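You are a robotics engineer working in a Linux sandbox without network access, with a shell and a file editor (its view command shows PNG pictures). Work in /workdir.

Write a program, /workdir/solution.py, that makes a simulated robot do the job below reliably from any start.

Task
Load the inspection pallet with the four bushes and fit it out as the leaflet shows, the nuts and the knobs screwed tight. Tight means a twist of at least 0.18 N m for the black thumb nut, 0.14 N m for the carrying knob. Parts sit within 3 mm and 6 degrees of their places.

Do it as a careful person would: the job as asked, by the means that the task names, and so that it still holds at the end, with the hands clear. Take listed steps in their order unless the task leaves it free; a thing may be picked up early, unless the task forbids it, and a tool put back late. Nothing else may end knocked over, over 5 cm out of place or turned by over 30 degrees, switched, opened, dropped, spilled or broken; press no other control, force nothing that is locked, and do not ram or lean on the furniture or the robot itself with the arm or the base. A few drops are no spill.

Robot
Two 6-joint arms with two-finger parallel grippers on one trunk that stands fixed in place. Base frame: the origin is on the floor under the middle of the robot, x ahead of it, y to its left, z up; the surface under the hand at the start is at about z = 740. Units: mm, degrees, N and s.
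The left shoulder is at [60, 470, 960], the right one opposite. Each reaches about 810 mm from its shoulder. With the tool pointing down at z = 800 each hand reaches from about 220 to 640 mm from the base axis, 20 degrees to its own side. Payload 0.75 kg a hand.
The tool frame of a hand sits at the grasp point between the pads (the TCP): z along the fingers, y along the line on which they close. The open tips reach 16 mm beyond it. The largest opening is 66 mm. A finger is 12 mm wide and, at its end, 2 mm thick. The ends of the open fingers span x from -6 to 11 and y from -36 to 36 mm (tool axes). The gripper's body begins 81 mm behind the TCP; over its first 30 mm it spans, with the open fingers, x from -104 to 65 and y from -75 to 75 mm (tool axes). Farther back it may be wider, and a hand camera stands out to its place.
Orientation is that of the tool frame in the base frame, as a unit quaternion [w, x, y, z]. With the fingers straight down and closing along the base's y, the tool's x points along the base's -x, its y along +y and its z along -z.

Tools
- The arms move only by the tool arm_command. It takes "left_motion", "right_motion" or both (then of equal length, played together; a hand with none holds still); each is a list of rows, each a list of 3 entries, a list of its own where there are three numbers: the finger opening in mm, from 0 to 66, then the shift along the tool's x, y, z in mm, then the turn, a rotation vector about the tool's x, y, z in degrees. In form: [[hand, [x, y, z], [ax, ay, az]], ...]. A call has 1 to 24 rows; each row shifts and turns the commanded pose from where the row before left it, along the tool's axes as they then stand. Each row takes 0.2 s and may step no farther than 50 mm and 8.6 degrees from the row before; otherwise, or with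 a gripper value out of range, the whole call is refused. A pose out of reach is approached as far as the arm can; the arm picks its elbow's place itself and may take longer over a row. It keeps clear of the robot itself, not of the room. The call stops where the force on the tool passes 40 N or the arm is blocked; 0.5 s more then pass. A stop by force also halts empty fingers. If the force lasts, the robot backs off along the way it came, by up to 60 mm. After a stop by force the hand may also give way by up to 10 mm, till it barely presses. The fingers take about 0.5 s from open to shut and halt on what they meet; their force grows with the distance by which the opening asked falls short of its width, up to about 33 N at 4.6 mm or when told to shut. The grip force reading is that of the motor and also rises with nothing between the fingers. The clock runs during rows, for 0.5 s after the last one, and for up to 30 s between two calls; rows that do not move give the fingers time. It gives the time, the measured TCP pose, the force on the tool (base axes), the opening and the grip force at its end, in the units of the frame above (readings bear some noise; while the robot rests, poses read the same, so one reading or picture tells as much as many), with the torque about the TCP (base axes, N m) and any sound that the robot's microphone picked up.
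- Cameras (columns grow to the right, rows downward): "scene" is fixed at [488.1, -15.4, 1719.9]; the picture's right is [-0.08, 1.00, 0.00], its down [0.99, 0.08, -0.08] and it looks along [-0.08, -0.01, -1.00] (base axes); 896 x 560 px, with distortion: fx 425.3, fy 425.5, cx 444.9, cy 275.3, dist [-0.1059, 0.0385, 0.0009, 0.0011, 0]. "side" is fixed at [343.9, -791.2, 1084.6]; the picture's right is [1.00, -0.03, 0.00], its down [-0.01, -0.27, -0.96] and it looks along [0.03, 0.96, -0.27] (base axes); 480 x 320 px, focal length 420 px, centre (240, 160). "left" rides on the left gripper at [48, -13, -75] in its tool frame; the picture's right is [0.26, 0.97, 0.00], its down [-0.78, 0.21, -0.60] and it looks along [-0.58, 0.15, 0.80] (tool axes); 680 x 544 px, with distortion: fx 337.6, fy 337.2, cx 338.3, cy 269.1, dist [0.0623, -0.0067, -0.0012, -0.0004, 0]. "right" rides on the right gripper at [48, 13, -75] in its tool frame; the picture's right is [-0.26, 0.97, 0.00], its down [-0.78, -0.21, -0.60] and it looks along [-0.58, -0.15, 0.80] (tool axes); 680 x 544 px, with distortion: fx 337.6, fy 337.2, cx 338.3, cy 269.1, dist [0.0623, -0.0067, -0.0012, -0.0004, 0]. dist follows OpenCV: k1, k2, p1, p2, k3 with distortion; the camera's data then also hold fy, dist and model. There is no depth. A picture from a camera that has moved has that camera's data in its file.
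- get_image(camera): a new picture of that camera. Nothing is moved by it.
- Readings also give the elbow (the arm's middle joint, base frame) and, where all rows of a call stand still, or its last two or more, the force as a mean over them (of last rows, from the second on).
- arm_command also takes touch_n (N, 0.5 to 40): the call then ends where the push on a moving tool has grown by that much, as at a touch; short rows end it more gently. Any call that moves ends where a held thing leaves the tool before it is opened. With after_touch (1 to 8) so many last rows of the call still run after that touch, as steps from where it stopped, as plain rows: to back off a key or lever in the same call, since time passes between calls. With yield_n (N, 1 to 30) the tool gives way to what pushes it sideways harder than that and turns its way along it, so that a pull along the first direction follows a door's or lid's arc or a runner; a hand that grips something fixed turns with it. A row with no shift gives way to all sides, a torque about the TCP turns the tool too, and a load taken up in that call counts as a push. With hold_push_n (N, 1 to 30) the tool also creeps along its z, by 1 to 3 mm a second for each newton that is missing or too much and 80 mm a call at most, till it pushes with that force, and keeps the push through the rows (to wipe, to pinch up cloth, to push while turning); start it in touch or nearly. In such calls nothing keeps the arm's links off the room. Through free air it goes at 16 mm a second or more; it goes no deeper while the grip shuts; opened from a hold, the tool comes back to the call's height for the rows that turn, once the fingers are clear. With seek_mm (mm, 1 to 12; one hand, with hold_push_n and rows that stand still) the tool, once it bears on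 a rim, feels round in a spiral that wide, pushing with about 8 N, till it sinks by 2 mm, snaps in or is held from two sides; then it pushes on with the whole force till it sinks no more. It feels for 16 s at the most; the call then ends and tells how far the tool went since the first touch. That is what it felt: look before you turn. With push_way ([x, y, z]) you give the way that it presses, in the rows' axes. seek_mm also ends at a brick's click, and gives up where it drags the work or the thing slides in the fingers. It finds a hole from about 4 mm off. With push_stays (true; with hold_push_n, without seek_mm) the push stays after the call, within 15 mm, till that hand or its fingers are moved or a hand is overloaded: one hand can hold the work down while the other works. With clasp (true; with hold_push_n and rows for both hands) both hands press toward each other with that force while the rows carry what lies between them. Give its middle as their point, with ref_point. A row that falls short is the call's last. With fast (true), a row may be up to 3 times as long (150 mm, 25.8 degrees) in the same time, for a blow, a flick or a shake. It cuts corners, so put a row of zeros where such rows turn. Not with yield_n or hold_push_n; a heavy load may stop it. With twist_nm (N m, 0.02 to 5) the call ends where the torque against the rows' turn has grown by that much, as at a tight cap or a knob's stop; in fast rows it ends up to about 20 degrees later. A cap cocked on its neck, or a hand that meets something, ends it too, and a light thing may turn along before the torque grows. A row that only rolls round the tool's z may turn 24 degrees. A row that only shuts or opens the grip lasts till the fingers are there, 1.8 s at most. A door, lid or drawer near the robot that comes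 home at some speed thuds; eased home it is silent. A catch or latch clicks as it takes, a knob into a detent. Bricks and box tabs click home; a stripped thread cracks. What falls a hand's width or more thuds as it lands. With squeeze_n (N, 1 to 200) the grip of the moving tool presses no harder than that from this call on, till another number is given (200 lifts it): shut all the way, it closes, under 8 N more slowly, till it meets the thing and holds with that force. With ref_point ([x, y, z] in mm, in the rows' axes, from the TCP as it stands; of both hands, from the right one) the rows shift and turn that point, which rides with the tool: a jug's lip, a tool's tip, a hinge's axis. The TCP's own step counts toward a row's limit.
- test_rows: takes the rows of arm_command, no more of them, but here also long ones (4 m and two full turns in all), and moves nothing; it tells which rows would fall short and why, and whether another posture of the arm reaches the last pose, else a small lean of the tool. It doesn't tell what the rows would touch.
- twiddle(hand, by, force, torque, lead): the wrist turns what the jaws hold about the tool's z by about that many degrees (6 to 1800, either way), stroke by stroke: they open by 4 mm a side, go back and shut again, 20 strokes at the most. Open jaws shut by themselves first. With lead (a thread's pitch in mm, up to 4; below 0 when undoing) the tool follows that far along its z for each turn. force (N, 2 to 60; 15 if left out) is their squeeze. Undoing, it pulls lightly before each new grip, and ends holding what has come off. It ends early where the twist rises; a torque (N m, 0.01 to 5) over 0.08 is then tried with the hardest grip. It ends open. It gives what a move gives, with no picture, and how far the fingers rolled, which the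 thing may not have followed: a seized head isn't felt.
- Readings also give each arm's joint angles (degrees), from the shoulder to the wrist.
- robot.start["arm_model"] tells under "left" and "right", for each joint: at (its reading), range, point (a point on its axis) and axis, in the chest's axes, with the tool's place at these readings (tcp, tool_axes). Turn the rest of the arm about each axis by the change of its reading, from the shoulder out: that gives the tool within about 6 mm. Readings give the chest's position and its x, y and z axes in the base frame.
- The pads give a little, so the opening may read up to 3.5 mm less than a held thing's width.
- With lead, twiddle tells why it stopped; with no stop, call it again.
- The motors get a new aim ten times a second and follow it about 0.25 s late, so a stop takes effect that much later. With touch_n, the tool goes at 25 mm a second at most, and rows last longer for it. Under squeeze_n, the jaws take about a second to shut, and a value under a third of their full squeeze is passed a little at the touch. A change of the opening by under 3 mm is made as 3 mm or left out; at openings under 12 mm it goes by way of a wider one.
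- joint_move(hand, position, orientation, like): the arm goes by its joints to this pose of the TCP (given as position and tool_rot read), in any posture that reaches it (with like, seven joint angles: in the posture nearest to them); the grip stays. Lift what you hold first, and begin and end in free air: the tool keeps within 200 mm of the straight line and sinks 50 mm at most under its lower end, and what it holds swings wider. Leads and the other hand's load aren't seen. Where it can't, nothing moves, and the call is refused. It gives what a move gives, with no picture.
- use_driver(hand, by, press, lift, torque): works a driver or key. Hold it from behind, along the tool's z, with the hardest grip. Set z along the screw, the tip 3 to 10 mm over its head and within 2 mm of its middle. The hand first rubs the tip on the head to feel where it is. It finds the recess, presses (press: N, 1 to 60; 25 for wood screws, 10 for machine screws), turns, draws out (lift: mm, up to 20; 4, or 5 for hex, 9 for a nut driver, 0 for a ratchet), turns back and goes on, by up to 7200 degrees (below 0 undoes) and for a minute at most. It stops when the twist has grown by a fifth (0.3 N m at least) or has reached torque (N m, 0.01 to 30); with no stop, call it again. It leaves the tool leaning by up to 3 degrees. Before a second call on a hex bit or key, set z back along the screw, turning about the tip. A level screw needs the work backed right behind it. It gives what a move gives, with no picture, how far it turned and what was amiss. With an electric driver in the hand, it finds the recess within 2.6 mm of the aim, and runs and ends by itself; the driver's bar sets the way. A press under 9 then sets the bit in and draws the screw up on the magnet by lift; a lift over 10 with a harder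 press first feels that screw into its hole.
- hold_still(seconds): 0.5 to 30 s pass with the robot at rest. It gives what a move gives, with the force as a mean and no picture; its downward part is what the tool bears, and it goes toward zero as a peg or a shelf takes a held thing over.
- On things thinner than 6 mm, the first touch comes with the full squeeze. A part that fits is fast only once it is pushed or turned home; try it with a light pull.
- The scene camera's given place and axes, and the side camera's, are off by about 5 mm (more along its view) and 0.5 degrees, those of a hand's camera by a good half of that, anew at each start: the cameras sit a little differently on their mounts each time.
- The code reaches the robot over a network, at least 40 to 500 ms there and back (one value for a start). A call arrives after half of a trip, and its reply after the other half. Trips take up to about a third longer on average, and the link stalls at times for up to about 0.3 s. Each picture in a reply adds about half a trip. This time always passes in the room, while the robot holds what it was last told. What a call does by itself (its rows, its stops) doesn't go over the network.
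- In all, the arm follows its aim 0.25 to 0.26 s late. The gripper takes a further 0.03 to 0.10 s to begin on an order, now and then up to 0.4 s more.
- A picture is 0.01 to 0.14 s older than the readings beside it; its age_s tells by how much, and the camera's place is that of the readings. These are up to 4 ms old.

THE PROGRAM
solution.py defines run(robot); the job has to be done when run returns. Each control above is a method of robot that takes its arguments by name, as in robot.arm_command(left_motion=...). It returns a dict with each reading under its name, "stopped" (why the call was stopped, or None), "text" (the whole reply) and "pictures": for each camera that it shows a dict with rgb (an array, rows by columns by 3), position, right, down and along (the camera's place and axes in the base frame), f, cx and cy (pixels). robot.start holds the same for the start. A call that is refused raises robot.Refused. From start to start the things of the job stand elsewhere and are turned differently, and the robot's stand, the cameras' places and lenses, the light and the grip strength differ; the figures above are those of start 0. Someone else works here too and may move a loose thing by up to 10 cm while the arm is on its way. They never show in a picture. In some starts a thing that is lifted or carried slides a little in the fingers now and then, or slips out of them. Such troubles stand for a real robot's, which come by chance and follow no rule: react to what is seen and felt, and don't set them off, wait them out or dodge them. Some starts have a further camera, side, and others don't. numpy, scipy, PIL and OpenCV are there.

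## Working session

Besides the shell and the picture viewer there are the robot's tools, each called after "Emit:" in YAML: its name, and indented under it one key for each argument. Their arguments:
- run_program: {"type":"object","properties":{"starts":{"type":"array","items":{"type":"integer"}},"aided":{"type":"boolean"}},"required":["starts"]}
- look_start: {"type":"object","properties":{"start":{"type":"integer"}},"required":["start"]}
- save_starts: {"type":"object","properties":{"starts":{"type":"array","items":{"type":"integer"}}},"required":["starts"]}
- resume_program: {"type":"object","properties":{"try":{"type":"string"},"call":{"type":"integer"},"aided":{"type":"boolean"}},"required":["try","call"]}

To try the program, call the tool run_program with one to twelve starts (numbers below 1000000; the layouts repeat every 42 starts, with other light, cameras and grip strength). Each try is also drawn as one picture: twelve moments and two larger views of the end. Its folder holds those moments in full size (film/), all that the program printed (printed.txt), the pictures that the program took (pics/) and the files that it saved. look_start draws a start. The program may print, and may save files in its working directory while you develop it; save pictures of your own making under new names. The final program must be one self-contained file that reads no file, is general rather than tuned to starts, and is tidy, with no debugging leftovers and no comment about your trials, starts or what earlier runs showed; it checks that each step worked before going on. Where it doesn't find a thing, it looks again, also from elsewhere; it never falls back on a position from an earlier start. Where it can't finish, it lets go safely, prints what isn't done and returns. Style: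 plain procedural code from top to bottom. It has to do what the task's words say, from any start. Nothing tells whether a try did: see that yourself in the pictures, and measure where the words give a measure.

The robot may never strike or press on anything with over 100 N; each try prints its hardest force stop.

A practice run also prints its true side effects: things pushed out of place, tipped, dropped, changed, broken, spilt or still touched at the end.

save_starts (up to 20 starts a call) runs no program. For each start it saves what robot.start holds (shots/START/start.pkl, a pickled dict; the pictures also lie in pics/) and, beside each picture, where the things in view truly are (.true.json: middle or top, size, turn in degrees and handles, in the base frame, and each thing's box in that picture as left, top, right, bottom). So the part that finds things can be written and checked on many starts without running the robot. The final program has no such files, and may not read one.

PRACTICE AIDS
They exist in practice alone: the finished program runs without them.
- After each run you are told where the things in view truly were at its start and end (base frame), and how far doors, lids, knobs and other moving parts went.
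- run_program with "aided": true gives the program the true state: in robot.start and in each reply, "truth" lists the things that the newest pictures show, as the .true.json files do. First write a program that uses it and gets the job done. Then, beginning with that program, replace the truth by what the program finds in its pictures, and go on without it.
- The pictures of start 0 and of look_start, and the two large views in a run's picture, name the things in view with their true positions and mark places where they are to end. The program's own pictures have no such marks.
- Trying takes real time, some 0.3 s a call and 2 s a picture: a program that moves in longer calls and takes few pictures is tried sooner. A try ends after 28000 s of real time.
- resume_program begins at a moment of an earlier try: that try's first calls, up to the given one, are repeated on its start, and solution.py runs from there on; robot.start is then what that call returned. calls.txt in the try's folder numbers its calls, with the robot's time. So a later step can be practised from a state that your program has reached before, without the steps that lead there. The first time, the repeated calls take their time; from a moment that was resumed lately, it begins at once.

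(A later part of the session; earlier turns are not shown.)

```bash
cd /workdir; cat src/20_edges.py src/30_bench.py
```

```text
# ---------------------------------------------------------------- fitting shapes to pictures

def view_of(picture, pose=None):
    """A picture with its lens and the camera's pose (columns: right, down, along)."""
    if pose is None:
        pose = frame(picture["position"], np.array([picture[k] for k in ("right", "down", "along")]).T)
    return {"pose": pose, "rgb": cv2.GaussianBlur(picture["rgb"].astype(np.float32), (0, 0), 0.7),
            "focal": np.array([picture["f"], picture.get("fy", picture["f"])]),
            "centre": np.array([picture["cx"], picture["cy"]]), "dist": picture.get("dist", np.zeros(5)),
            "hidden": np.zeros(picture["rgb"].shape[:2], np.uint8)}


def project(view, points):
    local = (np.asarray(points, float) - view["pose"][:3, 3]) @ view["pose"][:3, :3]
    depth = np.maximum(local[..., 2], 0.55 * np.hypot(local[..., 0], local[..., 1]) + 1e-6)
    x, y = local[..., 0] / depth, local[..., 1] / depth
    k1, k2, p1, p2, k3 = view["dist"]
    r = x * x + y * y
    gain = 1 + r * (k1 + r * (k2 + r * k3))
    bent = np.stack([x * gain + 2 * p1 * x * y + p2 * (r + 2 * x * x),
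                     y * gain + 2 * p2 * x * y + p1 * (r + 2 * y * y)], -1)
    return bent * view["focal"] + view["centre"]


def sample(image, pixels, outside=0):
    return cv2.remap(image, pixels.astype(np.float32), None, cv2.INTER_LINEAR,
                     borderMode=cv2.BORDER_CONSTANT, borderValue=outside)


def blot(mask, view, points, margin=2):
    """Mark the outline round the points in the mask."""
    hull = cv2.convexHull(project(view, points).round().astype(np.int32))
    cv2.fillConvexPoly(mask, hull, 255)
    cv2.polylines(mask, [hull], True, 255, 2 * margin)


def edges(points, along, outward, channel, signed=True):
    """Edge samples as rows: point, tangent, outward way, channel that falls outwards, whether it must fall."""
    columns = [np.broadcast_to(np.asarray(c, float), np.shape(points)) for c in (points, along, outward, channel)]
    return np.hstack(columns + [np.full((len(points), 1), float(signed))])


def circle_edges(centre, radius, channel, count=36, signed=True):
    out = ring(count)
    return edges(centre + radius * out, np.cross((0, 0, 1), out), out, channel, signed)


def line_edges(start, end, outward, channel, count, signed=True):
    way = np.subtract(end, start)
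    return edges(start + np.outer((np.arange(count) + 0.5) / count, way), way / norm(way), outward, channel, signed)


def flank_edges(foot, radius, height, eye, channel, count):
    """The two flanks of an upright cylinder as the eye sees them."""
    towards = (eye - foot) * (1, 1, 0)
    far = max(norm(towards), radius + 0.1)
    sides = []
    for sign in (1, -1):
        out = turn((0, 0, sign * np.degrees(np.arccos(radius / far)))) @ towards / max(norm(towards), 1e-6)
        sides.append(line_edges(foot + radius * out, foot + radius * out + (0, 0, height), out, channel, count))
    return np.vstack(sides)


def moved_edges(pose, model):
    axes = pose[:3, :3].T
    return np.hstack([carry(pose, model[:, :3]), model[:, 3:6] @ axes, model[:, 6:9] @ axes, model[:, 9:]])


def solid(kind, points):
    """Whether points, in the part's frame, lie inside it."""
    if kind == "clamp":
        return (np.abs(points - (0, 0, 5)) < (24.7, 8.7, 4.8)).all(-1)
    radius, height = np.array(PROFILE[kind]).T
    return norm(points[..., :2], axis=-1) < np.interp(points[..., 2], height, radius, left=0, right=0) - 0.15


def unblocked(kind, model, eye, outline):
    """The samples that the part itself does not hide; with outline, only those on its silhouette."""
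    rays = eye - model[:, :3]
    rays /= norm(rays, axis=1)[:, None]
    steps = np.geomspace(1.0, 40, 16)
    steps = np.r_[steps, -steps] if outline else steps
    return model[~solid(kind, model[:, None, :3] + steps[:, None] * rays[:, None]).any(1)]


def part_edges(kind, eye, lowest=-99):
    """The edges of a part that show from the eye, both in the part's frame."""
    up = np.array([0.0, 0.0, 1.0])
    outline, inner = [], []
    if kind == "clamp":
        for sign in (1, -1):
            for z in (0.2, 9.8):
                outline.append(line_edges((-22, 8.8 * sign, z), (22, 8.8 * sign, z), (0, sign, z - 5), RED, 24))
                outline.append(line_edges((24.8 * sign, -6.5, z), (24.8 * sign, 6.5, z), (sign, 0, z - 5), RED, 14))
        inner.append(circle_edges(9.8 * up, BORE["clamp"], -RED, 28))
    elif kind == "ball":
        towards = eye - BALL_Z * up
        far = norm(towards)
        facing = Rotation.align_vectors([towards], [up])[0].as_matrix()
        limb = circle_edges(up * BALL_R ** 2 / far, BALL_R * np.sqrt(1 - (BALL_R / far) ** 2), LIGHT, 56)
        outline.append(moved_edges(frame(BALL_Z * up, facing), limb))
        radius, height = PROFILE[kind][4]
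        inner.append(circle_edges(height * up, radius, LIGHT, 44))
        inner.append(circle_edges(0 * up, radius, LIGHT, 36, signed=False))
    elif kind == "bush":
        inner.append(circle_edges(22 * up, 21.8, LIGHT, 72))
        inner.append(circle_edges(22 * up, BORE["bush"], -LIGHT, 40))
    else:
        channel = {"mandrel": BLUE, "knob": YELLOW, "nut": -LIGHT}[kind]
        profile = [step for step in PROFILE[kind] if step[1] >= max(lowest, 0)]
        for radius, height in profile:
            outline.append(circle_edges(height * up, radius, channel, int(4 * radius)))
        for (radius, low), (next_radius, high) in zip(profile, profile[1:]):
            if radius == next_radius:
                outline.append(flank_edges(low * up, radius, high - low, eye, channel, int(0.7 * (high - low)) + 1))
        if kind == "nut":
            inner.append(circle_edges(14 * up, BORE["nut"], -LIGHT, 24))
        else:
            inner += [circle_edges(profile[i][1] * up, profile[i][0], LIGHT, 36, signed=False)
                      for i in ((-1, -4) if kind == "mandrel" else (-1, -2))]
    seen = [unblocked(kind, np.vstack(group), eye, group is outline) for group in (outline, inner) if group]
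    if outline and kind != "ball":
        rim = seen[0]
        across = np.cross(rim[:, 3:6], eye - rim[:, :3])
        middle = (0, 0, 5) if kind == "clamp" else rim[:, :3] * up
        rim[:, 6:9] = across * np.sign((across * (rim[:, :3] - middle)).sum(1))[:, None] / norm(across, axis=1)[:, None]
    return np.vstack(seen)


def edge_pixels(view, model, hidden):
    """Where the samples fall in the picture, their outward normals there and whether they can be seen."""
    at = project(view, model[:, :3])
    along = project(view, model[:, :3] + 0.1 * model[:, 3:6]) - at
    normal = along[:, ::-1] * (1, -1) / (norm(along, axis=1)[:, None] + 1e-12)
    normal *= np.sign(((project(view, model[:, :3] + 0.1 * model[:, 6:9]) - at) * normal).sum(1))[:, None]
    inside = ((at > 4) & (at < np.array(hidden.shape[::-1]) - 5)).all(1)
    return at, normal, inside & (sample(hidden, at[None], 255)[0] == 0)


def find_edges(view, model, at, normal, reach, hidden):
    """For each sample, the offset along its normal of the likeliest edge within reach, and its strength."""
    steps = np.arange(-reach - 1.5, reach + 1.6, 0.5)
    line = at[:, None] + steps[:, None] * normal[:, None]
    side = (normal[:, ::-1] * (1, -1))[:, None]
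    line = np.clip(line, 1, np.array(hidden.shape[::-1]) - 2)
    colours = sum(sample(view["rgb"], line + k * side) for k in (-1, 0, 1)) / 3
    level = (colours * model[:, None, 9:12]).sum(-1)
    fall = level[:, :-2] - level[:, 2:]
    fall = np.where(model[:, 12:] > 0, fall, np.abs(fall))
    before, here, after = fall[:, :-2], fall[:, 1:-1], fall[:, 2:]
    peak = (here >= before) & (here > after) & (sample(hidden, line[:, 2:-2], 255) == 0)
    merit = peak * np.maximum(here, 0) / (np.abs(here) + 8) * np.exp(-0.5 * (steps[2:-2] / reach) ** 2)
    pick = np.arange(len(at)), merit.argmax(1)
    fine = 0.25 * (before[pick] - after[pick]) / np.minimum(before[pick] - 2 * here[pick] + after[pick], -1e-6)
    return steps[2:-2][pick[1]] + np.clip(fine, -0.5, 0.5), here[pick] * peak[pick]


def fit_edges(view, shape, pose, pivot, spread, hidden, change=np.zeros(6), reaches=(9, 6, 4, 2.5, 2, 2)):
    """Move a shape from its expected pose onto the edges in the picture.

    shape(eye) gives the samples in the shape's frame; spread is the covariance of the twist about the pivot.
    """
    prior = inv(spread)
    result = {"pose": pose, "change": change, "spread": spread, "hits": 0, "share": 0.0, "merit": -1e9}
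    for reach in reaches:
        now = twist(change, pivot) @ pose
        model = moved_edges(now, shape(carry(inv(now), view["pose"][:3, 3])))
        if len(model) < 12:
            return result
        at, normal, seen = edge_pixels(view, model, hidden)
        if seen.sum() < 12:
            return result
        model, at, normal = model[seen], at[seen], normal[seen]
        offset, strength = find_edges(view, model, at, normal, reach, hidden)
        slope = np.stack([((project(view, model[:, :3] + 0.05 * e) - at) * normal).sum(1) / 0.05
                          for e in np.eye(3)], 1)
        slope = np.hstack([slope, np.radians(np.cross(model[:, :3] - pivot - change[:3], slope))])
        trust = np.clip((strength - 1.0) / 4, 0, 1)
        step = np.zeros(6)
        for scale in (1.0, 0.5, 0.3, 0.25):
            miss = offset - slope @ step
            weight = trust / (1 + (miss / (scale * reach)) ** 2) ** 2 / max(0.8, 0.3 * reach) ** 2
            knowledge = (slope.T * weight) @ slope + prior
            step = np.linalg.solve(knowledge, slope.T @ (weight * offset) - prior @ change)
        change = change + step
    hits = (np.abs(offset - slope @ step) < 1.0) & (strength > 2.0)
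    return {"pose": twist(change, pivot) @ pose, "change": change, "spread": inv(knowledge),
            "marks": (at + offset[:, None] * normal, hits, at, normal),  # DBG
            "hits": int(hits.sum()), "share": hits.mean(), "merit": hits.sum() - 0.5 * change @ prior @ change}


def best_fit(view, shape, pose, pivot, spread, hidden, tries, enough, reaches=(9, 6, 4, 2.5, 2, 2)):
    """The best of several fits begun at scattered poses; ends early once enough of the samples lie on edges."""
    begins = np.random.default_rng(0).multivariate_normal(np.zeros(6), spread, tries)
    begins *= np.linspace(0, 1.2, tries)[:, None] ** 0.5
    best = None
    for count, begin in enumerate(begins):
        fit = fit_edges(view, shape, pose, pivot, spread, hidden, begin, reaches)
        if best is None or fit["merit"] > best["merit"]:
            best = fit
        if best["share"] >= enough and count >= tries // 5:
            break
    return best


def finger_edges(opening):
    """The outline of the two fingers, in the tool frame."""
    lines = []
    for side in (1, -1):
        def corner(x, y, z):
            return np.array([x, side * (opening / 2 + y), z])
        lines += [line_edges(corner(-19.8, 5.04, -34.5), corner(-2.84, 0.28, 12.7), (-1, -side, 0), -LIGHT, 24),
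                  line_edges(corner(-0.8, 0, TIP_Z), corner(7, 0, TIP_Z), (0, 0, 1), -LIGHT, 10),
                  line_edges(corner(8.4, 2.75, 13.7), corner(14.4, 15.9, -16.4), (1, side, 0), -LIGHT, 24)]
    return np.vstack(lines)


def finger_points(opening, side):
    """Points all over the edges of one finger, in the tool frame."""
    heights = np.arange(TIP_Z, -66, -3.0)
    back, front, inner, outer = (np.interp(-heights, -FINGER[:, 0], column) for column in FINGER[:, 1:].T)
    return np.vstack([np.stack([x, side * (opening / 2 + y), heights], 1)
                      for x in np.linspace(back, front, 6) for y in (inner, (inner + outer) / 2, outer)])


def part_points(kind, lowest=-99):
    """Points all round a part, in its own frame."""
    if kind == "clamp":
        return np.array([(x, y, z) for x in range(-25, 26, 5) for y in (-9, 0, 9) for z in (0, 10)], float)
    return np.vstack([radius * ring(16) + (0, 0, height) for radius, height in PROFILE[kind] if height >= lowest])


def pallet_edges(_eye):
    """The rim of the pallet's top and of its holes."""
    lines = [circle_edges((x, y, 0), radius, LIGHT, 24)
             for holes, radius in ((MANDREL_HOLES, 6.5), (BALL_HOLES, 5.45)) for x, y in holes]
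    for sign in (1, -1):
        lines.append(line_edges((-113, 69.1 * sign, 0), (113, 69.1 * sign, 0), (0, sign, 0), -LIGHT, 70))
        lines.append(line_edges((117.1 * sign, -65, 0), (117.1 * sign, 65, 0), (sign, 0, 0), -LIGHT, 42))
    return np.vstack(lines)


# ---------------------------------------------------------------- finding things on the bench

CELL, PLAN_Z = 2.0, 755.0
GRID = np.stack(np.meshgrid(np.arange(160, 960, CELL), np.arange(-800, 600, CELL), [PLAN_Z], indexing="ij"), -1)[:, :, 0]


def cells_of(points):
    """Column and row of points in the plan of the bench."""
    return (np.asarray(points, float)[..., 1::-1] - GRID[0, 0, 1::-1]) / CELL


def disc(radius):
    return cv2.getStructuringElement(cv2.MORPH_ELLIPSE, (2 * int(round(radius / CELL)) + 1,) * 2)


def morph(mask, operation, radius):
    return cv2.morphologyEx(mask.astype(np.uint8), operation, disc(radius)) > 0


def at_height(view, cell, height):
    """The point at this height that the plan shows in the cell."""
    eye = view["pose"][:3, 3]
    point = GRID[0, 0] + (CELL * cell[1], CELL * cell[0], 0)
    return eye + (point - eye) * (height - eye[2]) / (PLAN_Z - eye[2])


def colour_plan(view):
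    """The bench from above, sorted into masks by colour; colours are judged against the green bench top."""
    pixels = project(view, GRID)
    seen = morph(sample(view["hidden"], pixels, 255) == 0, cv2.MORPH_ERODE, 4)
    level = np.log(sample(view["rgb"], pixels) + 8)
    tint = cv2.blur(level @ (-0.5, 1, -0.5), (3, 3))
    tint -= np.percentile(cv2.medianBlur(tint.astype(np.float32), 5)[seen], 88)
    bench = morph(seen & (np.abs(tint) < 0.02), cv2.MORPH_OPEN, 8)
    for _ in range(2):
        sums = cv2.resize(np.dstack([level, np.ones_like(tint)]) * bench[..., None], None, fx=0.25, fy=0.25,
                          interpolation=cv2.INTER_AREA)
        sums = cv2.GaussianBlur(sums, (0, 0), 5) + 0.05 * cv2.GaussianBlur(sums, (0, 0), 15) + 1e-3 * sums.mean((0, 1))
        excess = level - cv2.resize(sums[..., :3] / (sums[..., 3:] + 1e-12), tint.shape[::-1])
        bench = morph(seen & (np.abs(tint) < 0.025) & (np.abs(excess[..., 1] + 0.1) < 0.3), cv2.MORPH_OPEN, 4)
    red = seen & (excess @ RED > 0.5)
    blue = seen & (excess @ BLUE > 0.35)
    yellow = seen & (excess @ YELLOW > 0.3) & (tint > 0.03)
    plain = seen & ~red & ~blue & ~yellow
    return {"bench": bench, "seen": seen, "shade": excess.mean(2) * seen, "red": red, "blue": blue, "yellow": yellow,
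            "white": plain & (excess[..., 0] > 0.2), "dark": plain & (tint + 0.04 * excess[..., 1] < -0.05) & (excess[..., 1] < 0)}


def outline_mask(contour):
    return cv2.fillPoly(np.zeros(GRID.shape[:2], np.uint8), [np.round(contour).astype(np.int32)], 1) > 0


def contours_of(mask):
    return cv2.findContours(mask.astype(np.uint8), cv2.RETR_EXTERNAL, cv2.CHAIN_APPROX_NONE)[0]


def slab_mask(pose, size, margin=0.0):
    return outline_mask(cells_of(carry(pose, (np.r_[size, 0] / 2 + margin) * np.sign(ring(4)))))


def bench_top(plan):
    """The bench with all that stands on it."""
    wide = [c for c in contours_of(morph(plan["bench"], cv2.MORPH_CLOSE, 14)) if cv2.contourArea(c) * CELL ** 2 > 30000]
    return outline_mask(cv2.convexHull(np.vstack(wide))) if wide else plan["bench"]


def find_slab(view, plan, size, matter):
    """The pose of a plate of this size that has bench top round it, and how well it matches (up to 1)."""
    inside = cv2.blur(matter.astype(np.float32) - plan["bench"], (3, 3))
    outside = cv2.blur(plan["bench"].astype(np.float32), (3, 3))
    box = (np.array(size) / CELL).astype(int) | 1
    best = (-1.0, None)
    for angle in np.arange(-90, 90, 1.5):
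        warp = cv2.getRotationMatrix2D(np.array(inside.shape[::-1]) / 2, angle, 1) + [(0, 0, 0), (0, 0, 150)]
        within, around = (cv2.warpAffine(image, warp, (700, 700)) for image in (inside, outside))
        band = (cv2.boxFilter(around, -1, box + 10, normalize=False)
                - cv2.boxFilter(around, -1, box, normalize=False)) / ((box + 10).prod() - box.prod())
        _, score, _, cell = cv2.minMaxLoc(0.65 * cv2.blur(within, box) + 0.35 * band)
        if score > best[0]:
            middle = at_height(view, cv2.invertAffineTransform(warp) @ (*cell, 1), (TABLE + DECK) / 2)
            best = score, upright(middle[0], middle[1], DECK, -90 - angle)
    return best[1], best[0]


def find_boards(matter):
    """The outlines of large things, such as the leaflet."""
    return [cv2.convexHull(c)[:, 0] for c in contours_of(morph(morph(matter, cv2.MORPH_CLOSE, 2), cv2.MORPH_OPEN, 34))
            if cv2.contourArea(c) * CELL ** 2 > 9000]


def foot_of(view, outline):
    """The side of an outline that faces the robot: a pose at its middle, x pointing inwards, and its width."""
    corners = np.array([at_height(view, c, TABLE) for c in cv2.approxPolyDP(outline, 2, True)[:, 0]])
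    best = (-np.inf,)
    for one, other in zip(corners, np.roll(corners, 1, 0)):
        inwards = np.cross((0, 0, 1), other - one)
        inwards *= np.sign(inwards @ (corners.mean(0) - one))
        if inwards[0] > best[0]:
            best = inwards[0], upright(*(one + other) / 2, heading(inwards)), norm(inwards) + 60
    return best[1:]


def find_parts(view, plan, barred, on_rack):
    """Blobs that have the colour and size of a part, each with its kind, its pose and a measure of doubt."""
    found = []
    for kind, (colour, least, most, width, height) in LOOKS.items():
        mask = plan[colour] & ~barred
        if colour in ("white", "dark"):
            filled = cv2.drawContours(np.zeros(mask.shape, np.uint8),
                                      [c for c in contours_of(mask) if len(c) < 200], -1, 1, -1) > 0
            mask = morph((mask | filled) & (on_rack == (kind == "ball")), cv2.MORPH_OPEN, 4 if kind == "ball" else 8)
        for contour in contours_of(mask):
            moments = cv2.moments(contour)
            area = (moments["m00"] + len(contour) / 2) * CELL ** 2
            sides = (np.sort(cv2.minAreaRect(contour)[1]) + 1) * CELL
            if not least < area < most or abs(sides[0] - width) > 9 or sides[1] > 70:
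                continue
            cell = np.array([moments["m10"], moments["m01"]]) / moments["m00"]
            yaw = 90 - np.degrees(0.5 * np.arctan2(2 * moments["mu11"], moments["mu20"] - moments["mu02"]))

            def around(image, radius):
                return sample(image.astype(np.float32), (cell + ring(24)[:, :2] * radius / CELL)[None])[0]

            doubt = abs(sides[0] - width) / 8 + 1 - around(plan["bench"] | on_rack, sides[1] / 2 + 9).mean()
            if kind == "bush":
                doubt += 2 * np.clip(0.3 - around(plan["shade"], 16).min() + around(plan["shade"], 5).max(), 0, 1)
            if kind == "nut" and around(plan["bench"], 22).mean() < 0.4:
                continue
            ground = DECK - 1 if around(on_rack, 0).any() else TABLE
            x, y, _ = at_height(view, cell, ground + height)
            found.append({"kind": kind, "pose": upright(x, y, ground, yaw), "doubt": doubt})
    return found
```

```bash
cd /workdir; cat src/40_motion.py src/50_tracking.py
```

```text
# ---------------------------------------------------------------- moving the arms

class Trouble(Exception):
    """A step did not work."""


def reading(arm, name):
    return np.array(arm["reply"][arm["name"] + "_" + name], float)


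def read_pose(arm):
    return frame(reading(arm, "position"), Rotation.from_quat(np.roll(reading(arm, "tool_rot"), -1)).as_matrix())


def read_joints(arm):
    return joints_of(arm["name"], read_pose(arm))


def true_pose(arm, joints=None):
    """Where the tool is, once the errors that the pictures have shown are added to the readings."""
    joints = read_joints(arm) if joints is None else joints
    return shifted(pose_of(arm["name"], joints + arm["errors"][:6]), arm["errors"][6:])


def joints_for(arm, pose):
    return joints_of(arm["name"], shifted(pose, -arm["errors"][6:])) - arm["errors"][:6]


def joint_slopes(arm, joints, pivot):
    """The tool's twist about the pivot for a degree of each joint."""
    back = inv(true_pose(arm, joints))
    return np.stack([twist_of(true_pose(arm, joints + 0.01 * e) @ back, pivot) / 0.01 for e in np.eye(6)], 1)


def play(arm, aims, **options):
    """Command the arm through these joint angles."""
    rows, poses = [], [arm["aim"]]
    for joints in aims:
        begin = poses[-1]
        whole = twist_of(inv(begin) @ pose_of(arm["name"], joints), np.zeros(3))
        count = int(max(norm(whole[:3]) / 45, norm(whole[3:]) / (22 if norm(whole[3:5]) < 1e-6 else 8.4))) + 1
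        for k in range(count):
            poses.append(begin @ twist(whole * (k + 1) / count, np.zeros(3)))
            step = twist_of(inv(poses[-2]) @ poses[-1], np.zeros(3)).round(5)
            rows.append([arm["opening"], step[:3].tolist(), step[3:].tolist()])
    for first in range(0, len(rows), 24):
        arm["reply"] = arm["robot"].arm_command(**{arm["name"] + "_motion": rows[first:first + 24]}, **options)
        arm["aim"] = poses[min(first + 24, len(rows))]
        if arm["reply"]["stopped"]:
            arm["aim"] = read_pose(arm)
            raise Trouble(f"the {arm['name']} arm was stopped: {arm['reply']['stopped']}")


def aim_joints(arm):
    return joints_of(arm["name"], arm["aim"])


def set_grip(arm, opening):
    arm["opening"] = float(opening)
    play(arm, [aim_joints(arm)] * 2)


def line_to(arm, goal, step):
    """Joint angles along the straight way to the goal."""
    begin = true_pose(arm)
    whole = twist_of(goal @ inv(begin), begin[:3, 3])
    count = int(max(norm(whole[:3]), 4 * norm(whole[3:])) / step) + 1
    return [joints_for(arm, twist(whole * (k + 1) / count, begin[:3, 3]) @ begin) for k in range(count)]


def follow(arm, path, learn=0.5, **options):
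    """Go through the joint angles, leading each joint against its friction, and take the lead off at the end."""
    joints, lead, aims = read_joints(arm), np.zeros(6), []
    for wanted in path:
        lead = np.clip(lead + EAGERNESS * wrapped(wanted - joints), -FRICTION, FRICTION)
        aims.append(wanted + lead - arm["droop"])
        joints = wanted
    play(arm, aims + [aims[-1], joints - arm["droop"]], **options)
    arm["droop"] += learn * np.clip(wrapped(read_joints(arm) - joints), -1, 1)


def miss_of(arm, goal):
    return carry(goal, arm["point"]) - carry(true_pose(arm), arm["point"])


def steer(arm, goal, step=5.0):
    """Go straight to the goal through free air."""
    follow(arm, line_to(arm, goal, step))


def settle(arm, goal, across, height=1.5):
    """Shift the working point until it is this close to where the goal puts it."""
    for _ in range(8):
        miss = miss_of(arm, goal)
        if norm(miss[:2]) < across and abs(miss[2]) < height:
            break
        steer(arm, shifted(true_pose(arm), miss), 2)
        across *= 1.08


def rise(arm, height):
    """Lift the tool to this height, drawing it in where the arm would be stretched straight."""
    pose = true_pose(arm)
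    if pose[2, 3] < height - 8:
        follow(arm, [np.maximum(joints, LEAST_JOINTS) for joints in line_to(arm, raised(pose, height - pose[2, 3]), 15)])


def travel(arm, goal, height=TRANSIT):
    """Up, across and down to the goal. The wrist goes straight and its joints turn evenly."""
    rise(arm, height)
    name, begin = arm["name"], read_joints(arm)
    end = np.maximum(joints_for(arm, raised(goal, max(height - goal[2, 3], 0))), LEAST_JOINTS)
    ends = [pose_of(name, begin), pose_of(name, end)]
    count = int(max(norm(ends[1][:3, 3] - ends[0][:3, 3]) / 25, norm(end - begin) / 7)) + 2
    path = []
    for share in np.sin(np.linspace(0, np.pi / 2, count + 1)[1:]) ** 2:
        wrist = (1 - share) * wrist_of(name, ends[0]) + share * wrist_of(name, ends[1])
        joints = begin + share * (end - begin)
        for _ in range(3):
            joints[:3] = joints_of(name, frame(SHOULDER[name] + wrist + (0, 0, WRIST)))[:3]
            wrist[2] += (1 - share) * ends[0][2, 3] + share * ends[1][2, 3] - pose_of(name, joints)[2, 3]
        path.append(np.maximum(joints, LEAST_JOINTS))
    path += [np.maximum(joints_for(arm, raised(goal, above)), LEAST_JOINTS)
             for above in np.arange(0, max(height - goal[2, 3], 0) ** 0.67, 2.5)[::-1] ** 1.5]
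    follow(arm, path)


def park(arm):
    side = np.sign(SHOULDER[arm["name"]][1])
    goal = frame(SHOULDER[arm["name"]] + (200, 180 * side, 10), tool_axes(42 * side, 0))
    if norm(goal[:3, 3] - true_pose(arm)[:3, 3]) > 40:
        travel(arm, goal, TRANSIT + 20)


# ---------------------------------------------------------------- keeping track of the work

def new_job(robot):
    """All that is known of the arms and the work.

    "errors" holds each arm's joint errors and shift and, last, the pallet's x, y and turn; "spread" is their covariance.
    """
    job = {"robot": robot, "errors": np.zeros(21), "spread": np.diag(([1.5] * 6 + [7, 7, 2]) * 2 + [1, 1, 1]) ** 2.0,
           "loose": [], "fitted": [], "boards": [], "rack": None, "arms": []}
    for first, name in zip((0, 9), HANDS):
        arm = {"robot": robot, "name": name, "reply": robot.start, "first": first,
               "errors": job["errors"][first:first + 9], "opening": 66.0, "held": None, "point": PINCH,
               "droop": DROOP.copy(), "looked": np.zeros(6)}
        arm["aim"] = read_pose(arm)
        arm["given_mount"] = arm["mount"] = inv(arm["aim"]) @ view_of(robot.start["pictures"][name])["pose"]
        job["arms"].append(arm)
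    return job


def pallet_pose(job):
    x, y, yaw = job["errors"][18:]
    return upright(x, y, DECK, yaw)


def seat_pose(job, seat):
    return pallet_pose(job) @ seat["place"]


def find_mount(arm, picture):
    """Find how the camera sits on the hand from where the fingers show."""
    view = view_of(picture, arm["given_mount"])
    view["rgb"] = np.minimum(view["rgb"], 110)
    fit = best_fit(view, lambda _eye: finger_edges(reading(arm, "opening")), np.eye(4), view["pose"][:3, 3],
                   np.diag([3, 3, 3, 0.3, 0.3, 0.3]) ** 2, view["hidden"], 40, 0.9, (16, 10, 6, 4, 2.5, 2, 2))
    if fit["share"] > arm.get("mount_share", 0.5):
        arm["mount"], arm["mount_share"] = inv(fit["pose"]) @ arm["given_mount"], fit["share"]


def hand_view(arm):
    """A new picture from the hand's camera, with the fingers marked as hiding the rest."""
    picture = arm["robot"].get_image(camera=arm["name"])["pictures"][arm["name"]]
    if arm.get("mount_share", 0) < 0.9 and arm["held"] is None:
        find_mount(arm, picture)
    view = view_of(picture)
    view["joints"] = joints_of(arm["name"], view["pose"] @ inv(arm["given_mount"]))
    view["pose"] = arm["mount"]
    for side in (1, -1):
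        points = finger_points(reading(arm, "opening"), side)
        blot(view["hidden"], view, points[points[:, 2] > -31], 3)
        blot(view["hidden"], view, points[points[:, 2] < -28], 3)
    view["pose"] = true_pose(arm, view["joints"]) @ arm["mount"]
    return view


def track_pallet(job, arm, view, tries=15):
    """Fit the pallet in a hand's picture and learn the arm's errors from it. Tells whether the fit held."""
    hidden, pallet, own = view["hidden"].copy(), pallet_pose(job), slice(arm["first"], arm["first"] + 9)
    for seat in job["fitted"]:
        blot(hidden, view, carry(seat_pose(job, seat), part_points(seat["kind"], 0)), 5)
    if arm["held"]:
        blot(hidden, view, carry(true_pose(arm, view["joints"]) @ arm["held"]["pose"], part_points(arm["held"]["kind"])), 4)
    gone = np.abs(wrapped(view["joints"] - arm["looked"])) @ (1, 1, 0.5, 0.3, 0.5, 0.1)
    growth = np.zeros(21)
    growth[own] = min(0.15 + gone / 40, 1) * np.array([0.1, 0.2, 0.2, 0.3, 0.3, 0.3, 1, 1, 1])
    growth[18:] = 0.5, 0.5, 0.25
    known = job["spread"] + np.diag(growth ** 2)
    slopes = np.zeros((6, 21))
    slopes[:, own] = -np.hstack([joint_slopes(arm, view["joints"], pallet[:3, 3]), np.eye(6, 3)])
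    slopes[(0, 1, 5), (18, 19, 20)] = 1
    for nudged in (0, 4):
        known[18:, 18:] += np.diag([nudged, nudged, nudged / 2]) ** 2
        spread = slopes @ known @ slopes.T + 1e-4 * np.eye(6)
        fit = best_fit(view, pallet_edges, pallet, pallet[:3, 3], spread, hidden, tries + 8 * nudged, 0.8)
        if fit["hits"] >= 45 and fit["share"] >= 0.65:
            gain = known @ slopes.T @ inv(spread)
            job["errors"] += gain @ fit["change"]
            job["spread"] = known + gain @ (fit["spread"] - spread) @ gain.T
            seen_from = inv(fit["pose"]) @ view["pose"]
            for _ in range(2):
                rest = true_pose(arm, view["joints"]) @ arm["mount"] @ inv(pallet_pose(job) @ seen_from)
                job["errors"] += gain @ twist_of(rest, pallet[:3, 3])
            view["pose"], arm["looked"] = true_pose(arm, view["joints"]) @ arm["mount"], view["joints"]
            return True
    return False


def track_held(arm, view):
    """Measure how the held part sits in the fingers."""
    held = arm["held"]
    kind, in_hand = held["kind"], dict(view, pose=arm["mount"])
    for spread, tries in (((1.2, 0.5, 1.2, 1, 1.5, 1), 6), ((4, 1, 4, 2, 10, 2), 40)):
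        fit = best_fit(in_hand, lambda eye: part_edges(kind, eye), held["pose"], PINCH, np.diag(spread) ** 2.0,
                       view["hidden"], tries, 0.8)
        if fit["hits"] >= 20 and fit["share"] >= 0.6:
            held["pose"] = fit["pose"]
            arm["point"] = carry(fit["pose"], (0, 0, PARTS[kind]["foot"]))
            return
    raise Trouble(f"the {kind} is not seen in the fingers")


def track_part(view, part, across, tries):
    """Fit a standing part near where it is thought to be. Tells whether it was found."""
    kind = part["kind"]
    spread = np.diag([across, across, 0.4 * across + 0.5, 0.4, 0.4, across if kind == "clamp" else 0.1]) ** 2.0
    fit = best_fit(view, lambda eye: part_edges(kind, eye, 0), part["pose"], part["pose"][:3, 3], spread,
                   view["hidden"], tries, 0.85)
    found = fit["hits"] >= 30 and fit["share"] >= 0.62
    if found:
        middle = carry(fit["pose"], (0, 0, PARTS[kind]["grip"]))
        part["pose"] = raised(upright(*middle, heading(fit["pose"][:, 0])), -PARTS[kind]["grip"])
    return found


def survey(job):
    """With both arms out of the way, find the pallet, the rack, the leaflet and the loose parts from above."""
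    for arm in job["arms"]:
        park(arm)
    view = view_of(job["robot"].get_image(camera="scene")["pictures"]["scene"])
    plan = colour_plan(view)
    top = bench_top(plan)
    pallet, score = find_slab(view, plan, PALLET, plan["dark"] & top)
    if score < 0.6:
        raise Trouble("the pallet is not seen")
    labels = [sample(view["rgb"], project(view, carry(pallet, [[(x, side * y, 0) for x in range(-20, 21, 2)]
                                                              for y in range(56, 66)]))).mean() for side in (-1, 1)]
    job["errors"][18:] = pallet[0, 3], pallet[1, 3], heading(pallet[:, 0]) + 180 * np.argmax(labels)
    on_pallet = slab_mask(pallet, PALLET, 4)
    job["rack"] = find_slab(view, plan, RACK, (plan["dark"] + 2.0 * plan["blue"]) * (top & ~on_pallet))[0]
    on_rack = slab_mask(job["rack"], RACK, 4)
    outlines = find_boards(top & ~plan["bench"] & ~morph(on_pallet | on_rack, cv2.MORPH_DILATE, 8))
    job["boards"] = [foot_of(view, outline) for outline in outlines]
    job["free"] = plan["bench"]
    barred = np.any([outline_mask(outline) for outline in outlines] + [on_pallet, ~morph(top, cv2.MORPH_DILATE, 24)], 0)
    found = find_parts(view, plan, barred, on_rack)
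    job["loose"] = [part for kind in PARTS for part in
                    sorted((p for p in found if p["kind"] == kind), key=lambda p: p["doubt"])[:len(PARTS[kind]["seats"])]]


def sight_pallet(job, arm):
    """Look at the whole pallet with this hand, which shows the arm's errors."""
    towards = (pallet_pose(job)[:3, 3] - SHOULDER[arm["name"]]) * (1, 1, 0)
    hits = 0
    for back, height, yaw in ((25, 925, 0), (20, 890, 35), (20, 890, -35), (60, 950, 0)):
        spot = SHOULDER[arm["name"]] + towards / norm(towards) * min(norm(towards) - back, 555)
        travel(arm, frame((spot[0], spot[1], height), tool_axes(heading(towards) + yaw, 0)))
        hits += track_pallet(job, arm, hand_view(arm), 20 if hits else 120)
        if hits == 2:
            arm["sighted"] = True
            return
    raise Trouble(f"the {arm['name']} hand does not see the pallet")
```

```bash
cd /workdir; cat src/60_planning.py src/70_handling.py src/80_run.py; cat build.py dev/debug.py
```

```text
# ---------------------------------------------------------------- choosing hand and grip

def relief_of(job, without):
    """The height of everything on the bench but one part, cell by cell, with a narrow and a wide margin."""
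    relief = np.full(GRID.shape[:2], TABLE, np.float32)
    relief[slab_mask(pallet_pose(job), PALLET) | slab_mask(job["rack"], RACK)] = DECK
    shapes = [carry(pallet_pose(job), 4 * ring(8) + (x, y, height)) for x, y, height in STUDS]
    shapes += [carry(seat_pose(job, seat), part_points(seat["kind"])) for seat in job["fitted"]]
    shapes += [carry(part["pose"], part_points(part["kind"])) for part in job["loose"] if part is not without]
    for points in sorted(shapes, key=lambda p: p[:, 2].max()):
        cv2.fillConvexPoly(relief, cv2.convexHull(cells_of(points).round().astype(np.int32)), points[:, 2].max())
    for foot, width in job["boards"]:
        local = carry(inv(foot), GRID)
        relief = np.maximum(relief, TABLE + np.clip(1.7 * local[..., 0], 0, 320) * (np.abs(local[..., 1]) < width / 2))
    return [cv2.dilate(relief.astype(np.float32), disc(margin)) for margin in (2, 8)]


def grip_pose(kind, pose, yaw, lean):
    axes = tool_axes(yaw, lean)
    return frame(carry(pose, (0, 0, PARTS[kind]["grip"] + min(lean / 18, 1.8))) - axes @ PINCH, axes)


def hand_points(width):
    body = [(x, y, z) for z in (-74, -110) for x in range(-110, 71, 10) for y in range(-80, 81, 10)
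            if abs(y) <= 30 or -50 <= x <= 40]
    camera = [(x, y, -66) for x in range(35, 66, 6) for y in range(-27, 28, 6)]
    return np.vstack([finger_points(opening, side) for opening in (width - 2, width + 12) for side in (1, -1)] + [body, camera])


def pose_cost(arm, pose, points, reliefs):
    """How awkward a pose is for the arm, and how near the hand comes to other things there."""
    joints = joints_for(arm, pose)
    if not 29 < joints[2] < 150 or joints[4] < 22 or abs(joints[3]) > 100 or abs(joints[5]) > 150:
        return np.inf
    if joints_for(arm, raised(pose, 40))[2] < 24:
        return np.inf
    points = carry(pose, points)
    hard, soft = ((sample(relief, cells_of(points)[None])[0] - points[:, 2]).max() for relief in reliefs)
    return (max(42 - joints[2], 0) + max(40 - joints[4], 0) + abs(joints[3]) / 20 + abs(joints[5]) / 15
            + np.clip(20 * hard, 0, 60 + max(hard, 0)) + np.clip(2 * soft, 0, 12))


def plan_move(arm, kind, source, target, reliefs):
    """The easiest grip by which this arm takes a part from the source pose to the target pose."""
    best = {"cost": np.inf}
    for across, width in PARTS[kind]["widths"].items():
        points = hand_points(width)
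        for lean in range(0, 56, 4):
            cost, yaws = 0.3 * lean + 0.08 * max(lean - 20, 0) ** 2 + across / 10, []
            for pose in (source, target):
                if cost >= best["cost"]:
                    break
                if kind == "clamp":
                    choices = heading(pose[:, 0]) + across + np.array([0, 180])
                else:
                    choices = heading(pose[:3, 3] - SHOULDER[arm["name"]]) + np.arange(-100, 101, 10)
                costs = [pose_cost(arm, grip_pose(kind, pose, yaw, lean), points, reliefs) for yaw in choices]
                cost += min(costs)
                yaws.append(choices[np.argmin(costs)])
            if cost < best["cost"]:
                best = {"cost": cost, "arm": arm, "lean": lean, "width": width, "take": yaws[0], "put": yaws[1]}
    return best


def plan_part(job, seat):
    """Which loose part goes to this seat, by which hand and grip; or to which other seat it goes on its way there."""
    kind, plans = seat["kind"], []
    for part in (part for part in job["loose"] if part["kind"] == kind):
        reliefs = relief_of(job, part)
        for arm, other in (job["arms"], job["arms"][::-1]):
            plans.append(dict(plan_move(arm, kind, part["pose"], seat_pose(job, seat), reliefs), part=part, seat=seat))
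            if PARTS[kind]["foot"] < 0 and plans[-1]["cost"] > 30:
                for stop in (s for s in job["open"] if s["kind"] == kind and s is not seat):
                    first = plan_move(arm, kind, part["pose"], seat_pose(job, stop), reliefs)
                    if first["cost"] < np.inf:
                        first["cost"] += 30 + plan_move(other, kind, seat_pose(job, stop), seat_pose(job, seat), reliefs)["cost"]
                        plans.append(dict(first, part=part, seat=stop))
    best = min(plans, key=lambda plan: plan["cost"], default={"cost": np.inf})
    if best["cost"] == np.inf:
        raise Trouble(f"no {kind} is seen within reach")
    return best


# ---------------------------------------------------------------- taking and fitting parts

def use_arm(job, arm):
    for other in job["arms"]:
        if other is not arm:
            park(other)


def take(job, plan):
    """Grip the part, lift it and measure how it sits in the fingers."""
    arm, part = plan["arm"], plan["part"]
    kind = part["kind"]
    clear = PARTS[kind]["top"] - PARTS[kind]["grip"] + 14

    def goal():
        return grip_pose(kind, part["pose"], heading(part["pose"][:, 0]) + across, plan["lean"])

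    across = plan["take"] - heading(part["pose"][:, 0])
    arm["opening"], arm["point"] = min(plan["width"] + 26, 66), PINCH
    travel(arm, shifted(raised(goal(), clear + 12), -28 * goal()[:3, 2]))
    view = hand_view(arm)
    if not track_part(view, part, 6, 40):
        raise Trouble(f"the {kind} is not where it was")
    steer(arm, raised(goal(), clear), 8)
    if not track_part(hand_view(arm), part, 1.5, 6):
        raise Trouble(f"the {kind} is not where it was")
    set_grip(arm, plan["width"] + 12)
    settle(arm, raised(goal(), clear), 2.5, 8)
    steer(arm, raised(goal(), 3.5), 4)
    settle(arm, goal(), 1.0, 1.0)
    set_grip(arm, 0)
    if not -4.5 < reading(arm, "opening") - plan["width"] < 2:
        raise Trouble(f"the fingers did not close on the {kind}")
    in_hand = inv(true_pose(arm)) @ part["pose"]
    in_hand[1, 3] -= carry(in_hand, (0, 0, PARTS[kind]["grip"]))[1]
    arm["held"] = {"kind": kind, "pose": in_hand, "width": plan["width"]}
    job["loose"] = [other for other in job["loose"] if other is not part]
    follow(arm, line_to(arm, raised(true_pose(arm), 22), 4))


def holding_pose(arm, target, yaw):
    """The tool pose that sets the held part upright at the target, with the fingers heading about this way."""
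    in_hand = arm["held"]["pose"]
    spin = wrapped(yaw + 90 - heading((target @ inv(in_hand))[:, 1]))
    if arm["held"]["kind"] == "clamp":
        spin = 180 * round(spin / 180)
    return target @ upright(0, 0, 0, spin) @ inv(in_hand)


def push_down(arm, force):
    """Lower the tool until it bears on something with this force."""
    pose = true_pose(arm)
    down = np.sign(joints_for(arm, raised(pose, -1)) - read_joints(arm))
    offset = aim_joints(arm) - read_joints(arm) + down * FRICTION * (0, 1, 0, 0, 0, 0)
    for depth in np.arange(3, 50, 3):
        play(arm, [joints_for(arm, raised(pose, part - depth)) + offset for part in (1.5, 0)])
        log('    down', depth, (carry(true_pose(arm), arm["point"]) - carry(pose, arm["point"])), state(arm))  # DBG
        if reading(arm, "ft_force")[2] > force:
            break


def put(job, plan):
    """Bring the held part over its seat, line it up by the pictures and lower it in."""
    arm, seat = plan["arm"], plan["seat"]
    kind = seat["kind"]
    entry = PARTS[kind]["entry"]

    def goal(above):
        return raised(holding_pose(arm, seat_pose(job, seat), plan["put"]), above)

    travel(arm, goal(entry + 32))
    for above in (10, 4):
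        view = hand_view(arm)
        track_held(arm, view)
        track_pallet(job, arm, view)
        steer(arm, goal(entry + above))
    settle(arm, goal(entry + 1.5), 0.6)
    push_down(arm, 8)
    view = hand_view(arm)
    track_held(arm, view)
    track_pallet(job, arm, view)


def let_go(arm):
    """Take the push off, open the fingers and lift them clear."""
    follow(arm, [read_joints(arm)], learn=0)
    held = arm["held"]
    set_grip(arm, min(held["width"] + 12, 66))
    arm["held"], arm["point"] = None, PINCH
    steer(arm, raised(true_pose(arm), PARTS[held["kind"]]["top"] - PARTS[held["kind"]]["grip"] + 22))


# ---------------------------------------------------------------- the job

def begin(robot):
    job = new_job(robot)
    job["open"] = [{"kind": kind, "place": upright(x, y, part["level"], 90)}
                   for kind, part in PARTS.items() for x, y in part["seats"]]
    for arm in job["arms"]:
        find_mount(arm, robot.start["pictures"][arm["name"]])
    survey(job)
    for arm in job["arms"]:
        use_arm(job, arm)
        sight_pallet(job, arm)
    return job


def fit_next(job):
    seat = job["open"][0]
    plan = plan_part(job, seat)
    arm = plan["arm"]
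    use_arm(job, arm)
    take(job, plan)
    put(job, plan)
    let_go(arm)
    part = {"kind": seat["kind"], "pose": seat_pose(job, plan["seat"])}
    if plan["seat"] is seat:
        job["fitted"].append(job["open"].pop(0))
    else:
        job["loose"].append(part)
    view = hand_view(arm)
    track_pallet(job, arm, view)
    track_part(view, part, 1.5, 6)


def run(robot):
    job = begin(robot)
    while job["open"]:
        fit_next(job)
    for arm in job["arms"]:
        park(arm)
import glob,sys
src=''.join(open(f).read() for f in sorted(glob.glob('/workdir/src/[0-9]*.py')))
if sys.argv[1:]==['final']:
    src=''.join(l for l in src.splitlines(True) if not l.rstrip().endswith('# DBG'))
else:
    opt=dict(a.split('=') for a in sys.argv[1:])
    src+='\nOPT = %r\n'%opt+open('/workdir/dev/debug.py').read()
    if 'exp' in opt: src+=open('/workdir/dev/'+opt['exp']).read()
compile(src,'solution.py','exec');open('/workdir/solution.py','w').write(src);print(len(src.splitlines()),'lines')


# ======== development wrappers (never in the final file)
import builtins, pickle, time as _time, glob as _glob, traceback as _tb, os as _os
np.set_printoptions(suppress=True, linewidth=220, precision=2)
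D = {'n': 0, 'job': None, 'pic': 0, 't0': _time.time(), 'truth': None}
def log(*a):
    with open('log.txt', 'a') as f: builtins.print(*a, file=f)
def _extra(r):
    return [l for l in r['text'].split('\n') if l and not l.startswith(('left_', 'right_', 'chest', 'time')) and 'allow' not in l]
class _Robot:
    def __init__(s, r): s.r = r; s.start = r.start; s.Refused = r.Refused; D['time'] = r.start['time']
    def __getattr__(s, k):
        def f(**kw):
            r = getattr(s.r, k)(**kw); D['n'] += 1
            if 'time' in r: D['time'] = r['time']
            if r.get('truth'): D['truth'] = r['truth']
            if k != 'get_image' and (_extra(r) or r.get('stopped')): log('   !', D['n'], k, r.get('stopped'), _extra(r))
            return r
        return f
def _wrap(name):
    def deco(f):
        old = globals()[name]; globals()[name] = lambda *a, **k: f(old, *a, **k)
    return deco
def state(arm):
    return 'F %s T %s g %.1f/%.0f' % (reading(arm, 'ft_force'), reading(arm, 'wrist_torque'), reading(arm, 'opening'), reading(arm, 'grip_force'))
@_wrap('follow')
def _(old, arm, path, learn=0.5, **k):
    try: return old(arm, path, learn, **k)
    finally:
        g = true_pose(arm, path[-1]); t = true_pose(arm)
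        log('  go' if learn else '  push', D['n'], arm['name'][0], carry(g, arm['point']).round(1), 'miss', miss_of(arm, g), 'rot %.1f' % norm(turn_of(g[:3, :3] @ t[:3, :3].T)), state(arm), '|', arm['droop'], read_joints(arm).round())
@_wrap('set_grip')
def _(old, arm, o):
    old(arm, o); log('  grip', D['n'], o, state(arm))
@_wrap('hand_view')
def _(old, arm):
    v = old(arm); v['tag'] = '%04d' % D['n']; v['im'] = (255 * (v['rgb'] / 255) ** .7).astype(np.uint8); D['arm'] = arm; return v
@_wrap('best_fit')
def _(old, view, shape, pose, pivot, spread, hidden, *a, **k):
    r = old(view, shape, pose, pivot, spread, hidden, *a, **k)
    who = [f.name for f in _tb.extract_stack() if f.name not in ('_', '<lambda>')][-1]
    log('   fit', D['n'], who, r['change'], 'hits', r['hits'], 'share %.2f' % r['share'], 'sd', np.sqrt(np.diag(r['spread'])))
    if 'im' in view:
        if 'marks' in r:
            for p, h in zip(r['marks'][2], r['marks'][1]): cv2.circle(view['im'], tuple(p.round().astype(int).tolist()), 1, (0, 255, 0) if h else (255, 0, 255), -1)
        _os.makedirs('o', exist_ok=True); cv2.imwrite('o%s.jpg' % view['tag'], view['im'][..., ::-1])
        with open('fits.pkl', 'ab') as f:
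            pickle.dump(dict(n=D['n'], who=who, kind=D.get('kind'), cam=view['pose'], mount=D['arm']['mount'], hand=D['arm']['name'], opening=float(reading(D['arm'], 'opening')), prior=pose, pose=r['pose'], share=r['share'], hits=r['hits']), f)
    return r
@_wrap('track_held')
def _(old, arm, view):
    r = old(arm, view); h = arm['held']; w = true_pose(arm) @ h['pose']; l = inv(pallet_pose(D['job'])) @ w
    log('   held', h['kind'], 'grip pt', carry(h['pose'], (0, 0, PARTS[h['kind']]['grip'])), 'axis', np.degrees(np.arcsin(h['pose'][:2, 2])), 'on pallet', l[:3, 3], 'tilt %.1f' % tilt_of(l)); return r
@_wrap('track_pallet')
def _(old, job, arm, *a, **k):
    D['job'] = job; b = inv(pallet_pose(job)) @ true_pose(arm); r = old(job, arm, *a, **k); c = inv(pallet_pose(job)) @ true_pose(arm)
    log('   pallet', r, 'moved', twist_of(c @ inv(b), carry(b, arm['point'])), 'point', carry(c, arm['point']), '|', arm['errors'], job['errors'][18:]); return r
@_wrap('track_part')
def _(old, view, part, *a, **k):
    r = old(view, part, *a, **k); log('   part', part['kind'], r, part['pose'][:3, 3], 'on pallet', (inv(pallet_pose(D['job'])) @ part['pose'])[:3, 3]); return r
@_wrap('plan_part')
def _(old, job, seat, *a):
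    t = _time.time(); p = old(job, seat, *a); D['kind'] = seat['kind']
    log('PLAN', seat['kind'], p['arm']['name'], 'cost %.0f lean %d take %.0f put %.0f' % (p['cost'], p['lean'], p['take'], p['put']), p['part']['pose'][:3, 3].round(), '->', p['seat']['place'][:3, 3], '%.1fs' % (_time.time() - t)); return p
@_wrap('survey')
def _(old, job, *a):
    D['job'] = job; r = old(job, *a); log('SURVEY', D['n'], job['errors'][18:], [(p['kind'], p['pose'][:2, 3].round().tolist(), round(float(p.get('doubt', 0)), 1)) for p in job['loose']], [(f[:2, 3].round(), round(heading(f[:, 0])), round(w)) for f, w in job['boards']]); return r
def _save(job):
    j = dict(job, robot=None, arms=[dict(a, robot=None, reply={k: v for k, v in a['reply'].items() if k != 'pictures'}) for a in job['arms']])
    pickle.dump(j, open('job_%04d.pkl' % D['n'], 'wb'))
@_wrap('fit_next')
def _(old, job, *a):
    _save(job); log('STEP', D['n'], job['open'][0]['kind'], 'sim %.0f real %.0f' % (D['time'], _time.time() - D['t0']))
    if job['open'][0]['kind'] == OPT.get('stop'): raise SystemError('stop')
    return old(job, *a)
@_wrap('begin')
def _(old, robot):
    if robot.start['time'] < 1 or not OPT.get('resume'): return old(robot)
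    job = pickle.load(open(OPT['resume'], 'rb')); job['robot'] = robot; D['job'] = job; D['n'] = int(OPT['resume'][-8:-4])
    for a in job['arms']: a.update(robot=robot, reply=robot.start, errors=job['errors'][a['first']:a['first'] + 9])
    return job
@_wrap('run')
def _(old, robot):
    try: (globals().get('experiment') or old)(_Robot(robot))
    except SystemError: pass
    except Exception: log(_tb.format_exc()); builtins.print(_tb.format_exc()[-400:])
    log('END', D['n'], 'sim %.0f real %.0f' % (D['time'], _time.time() - D['t0']))
```

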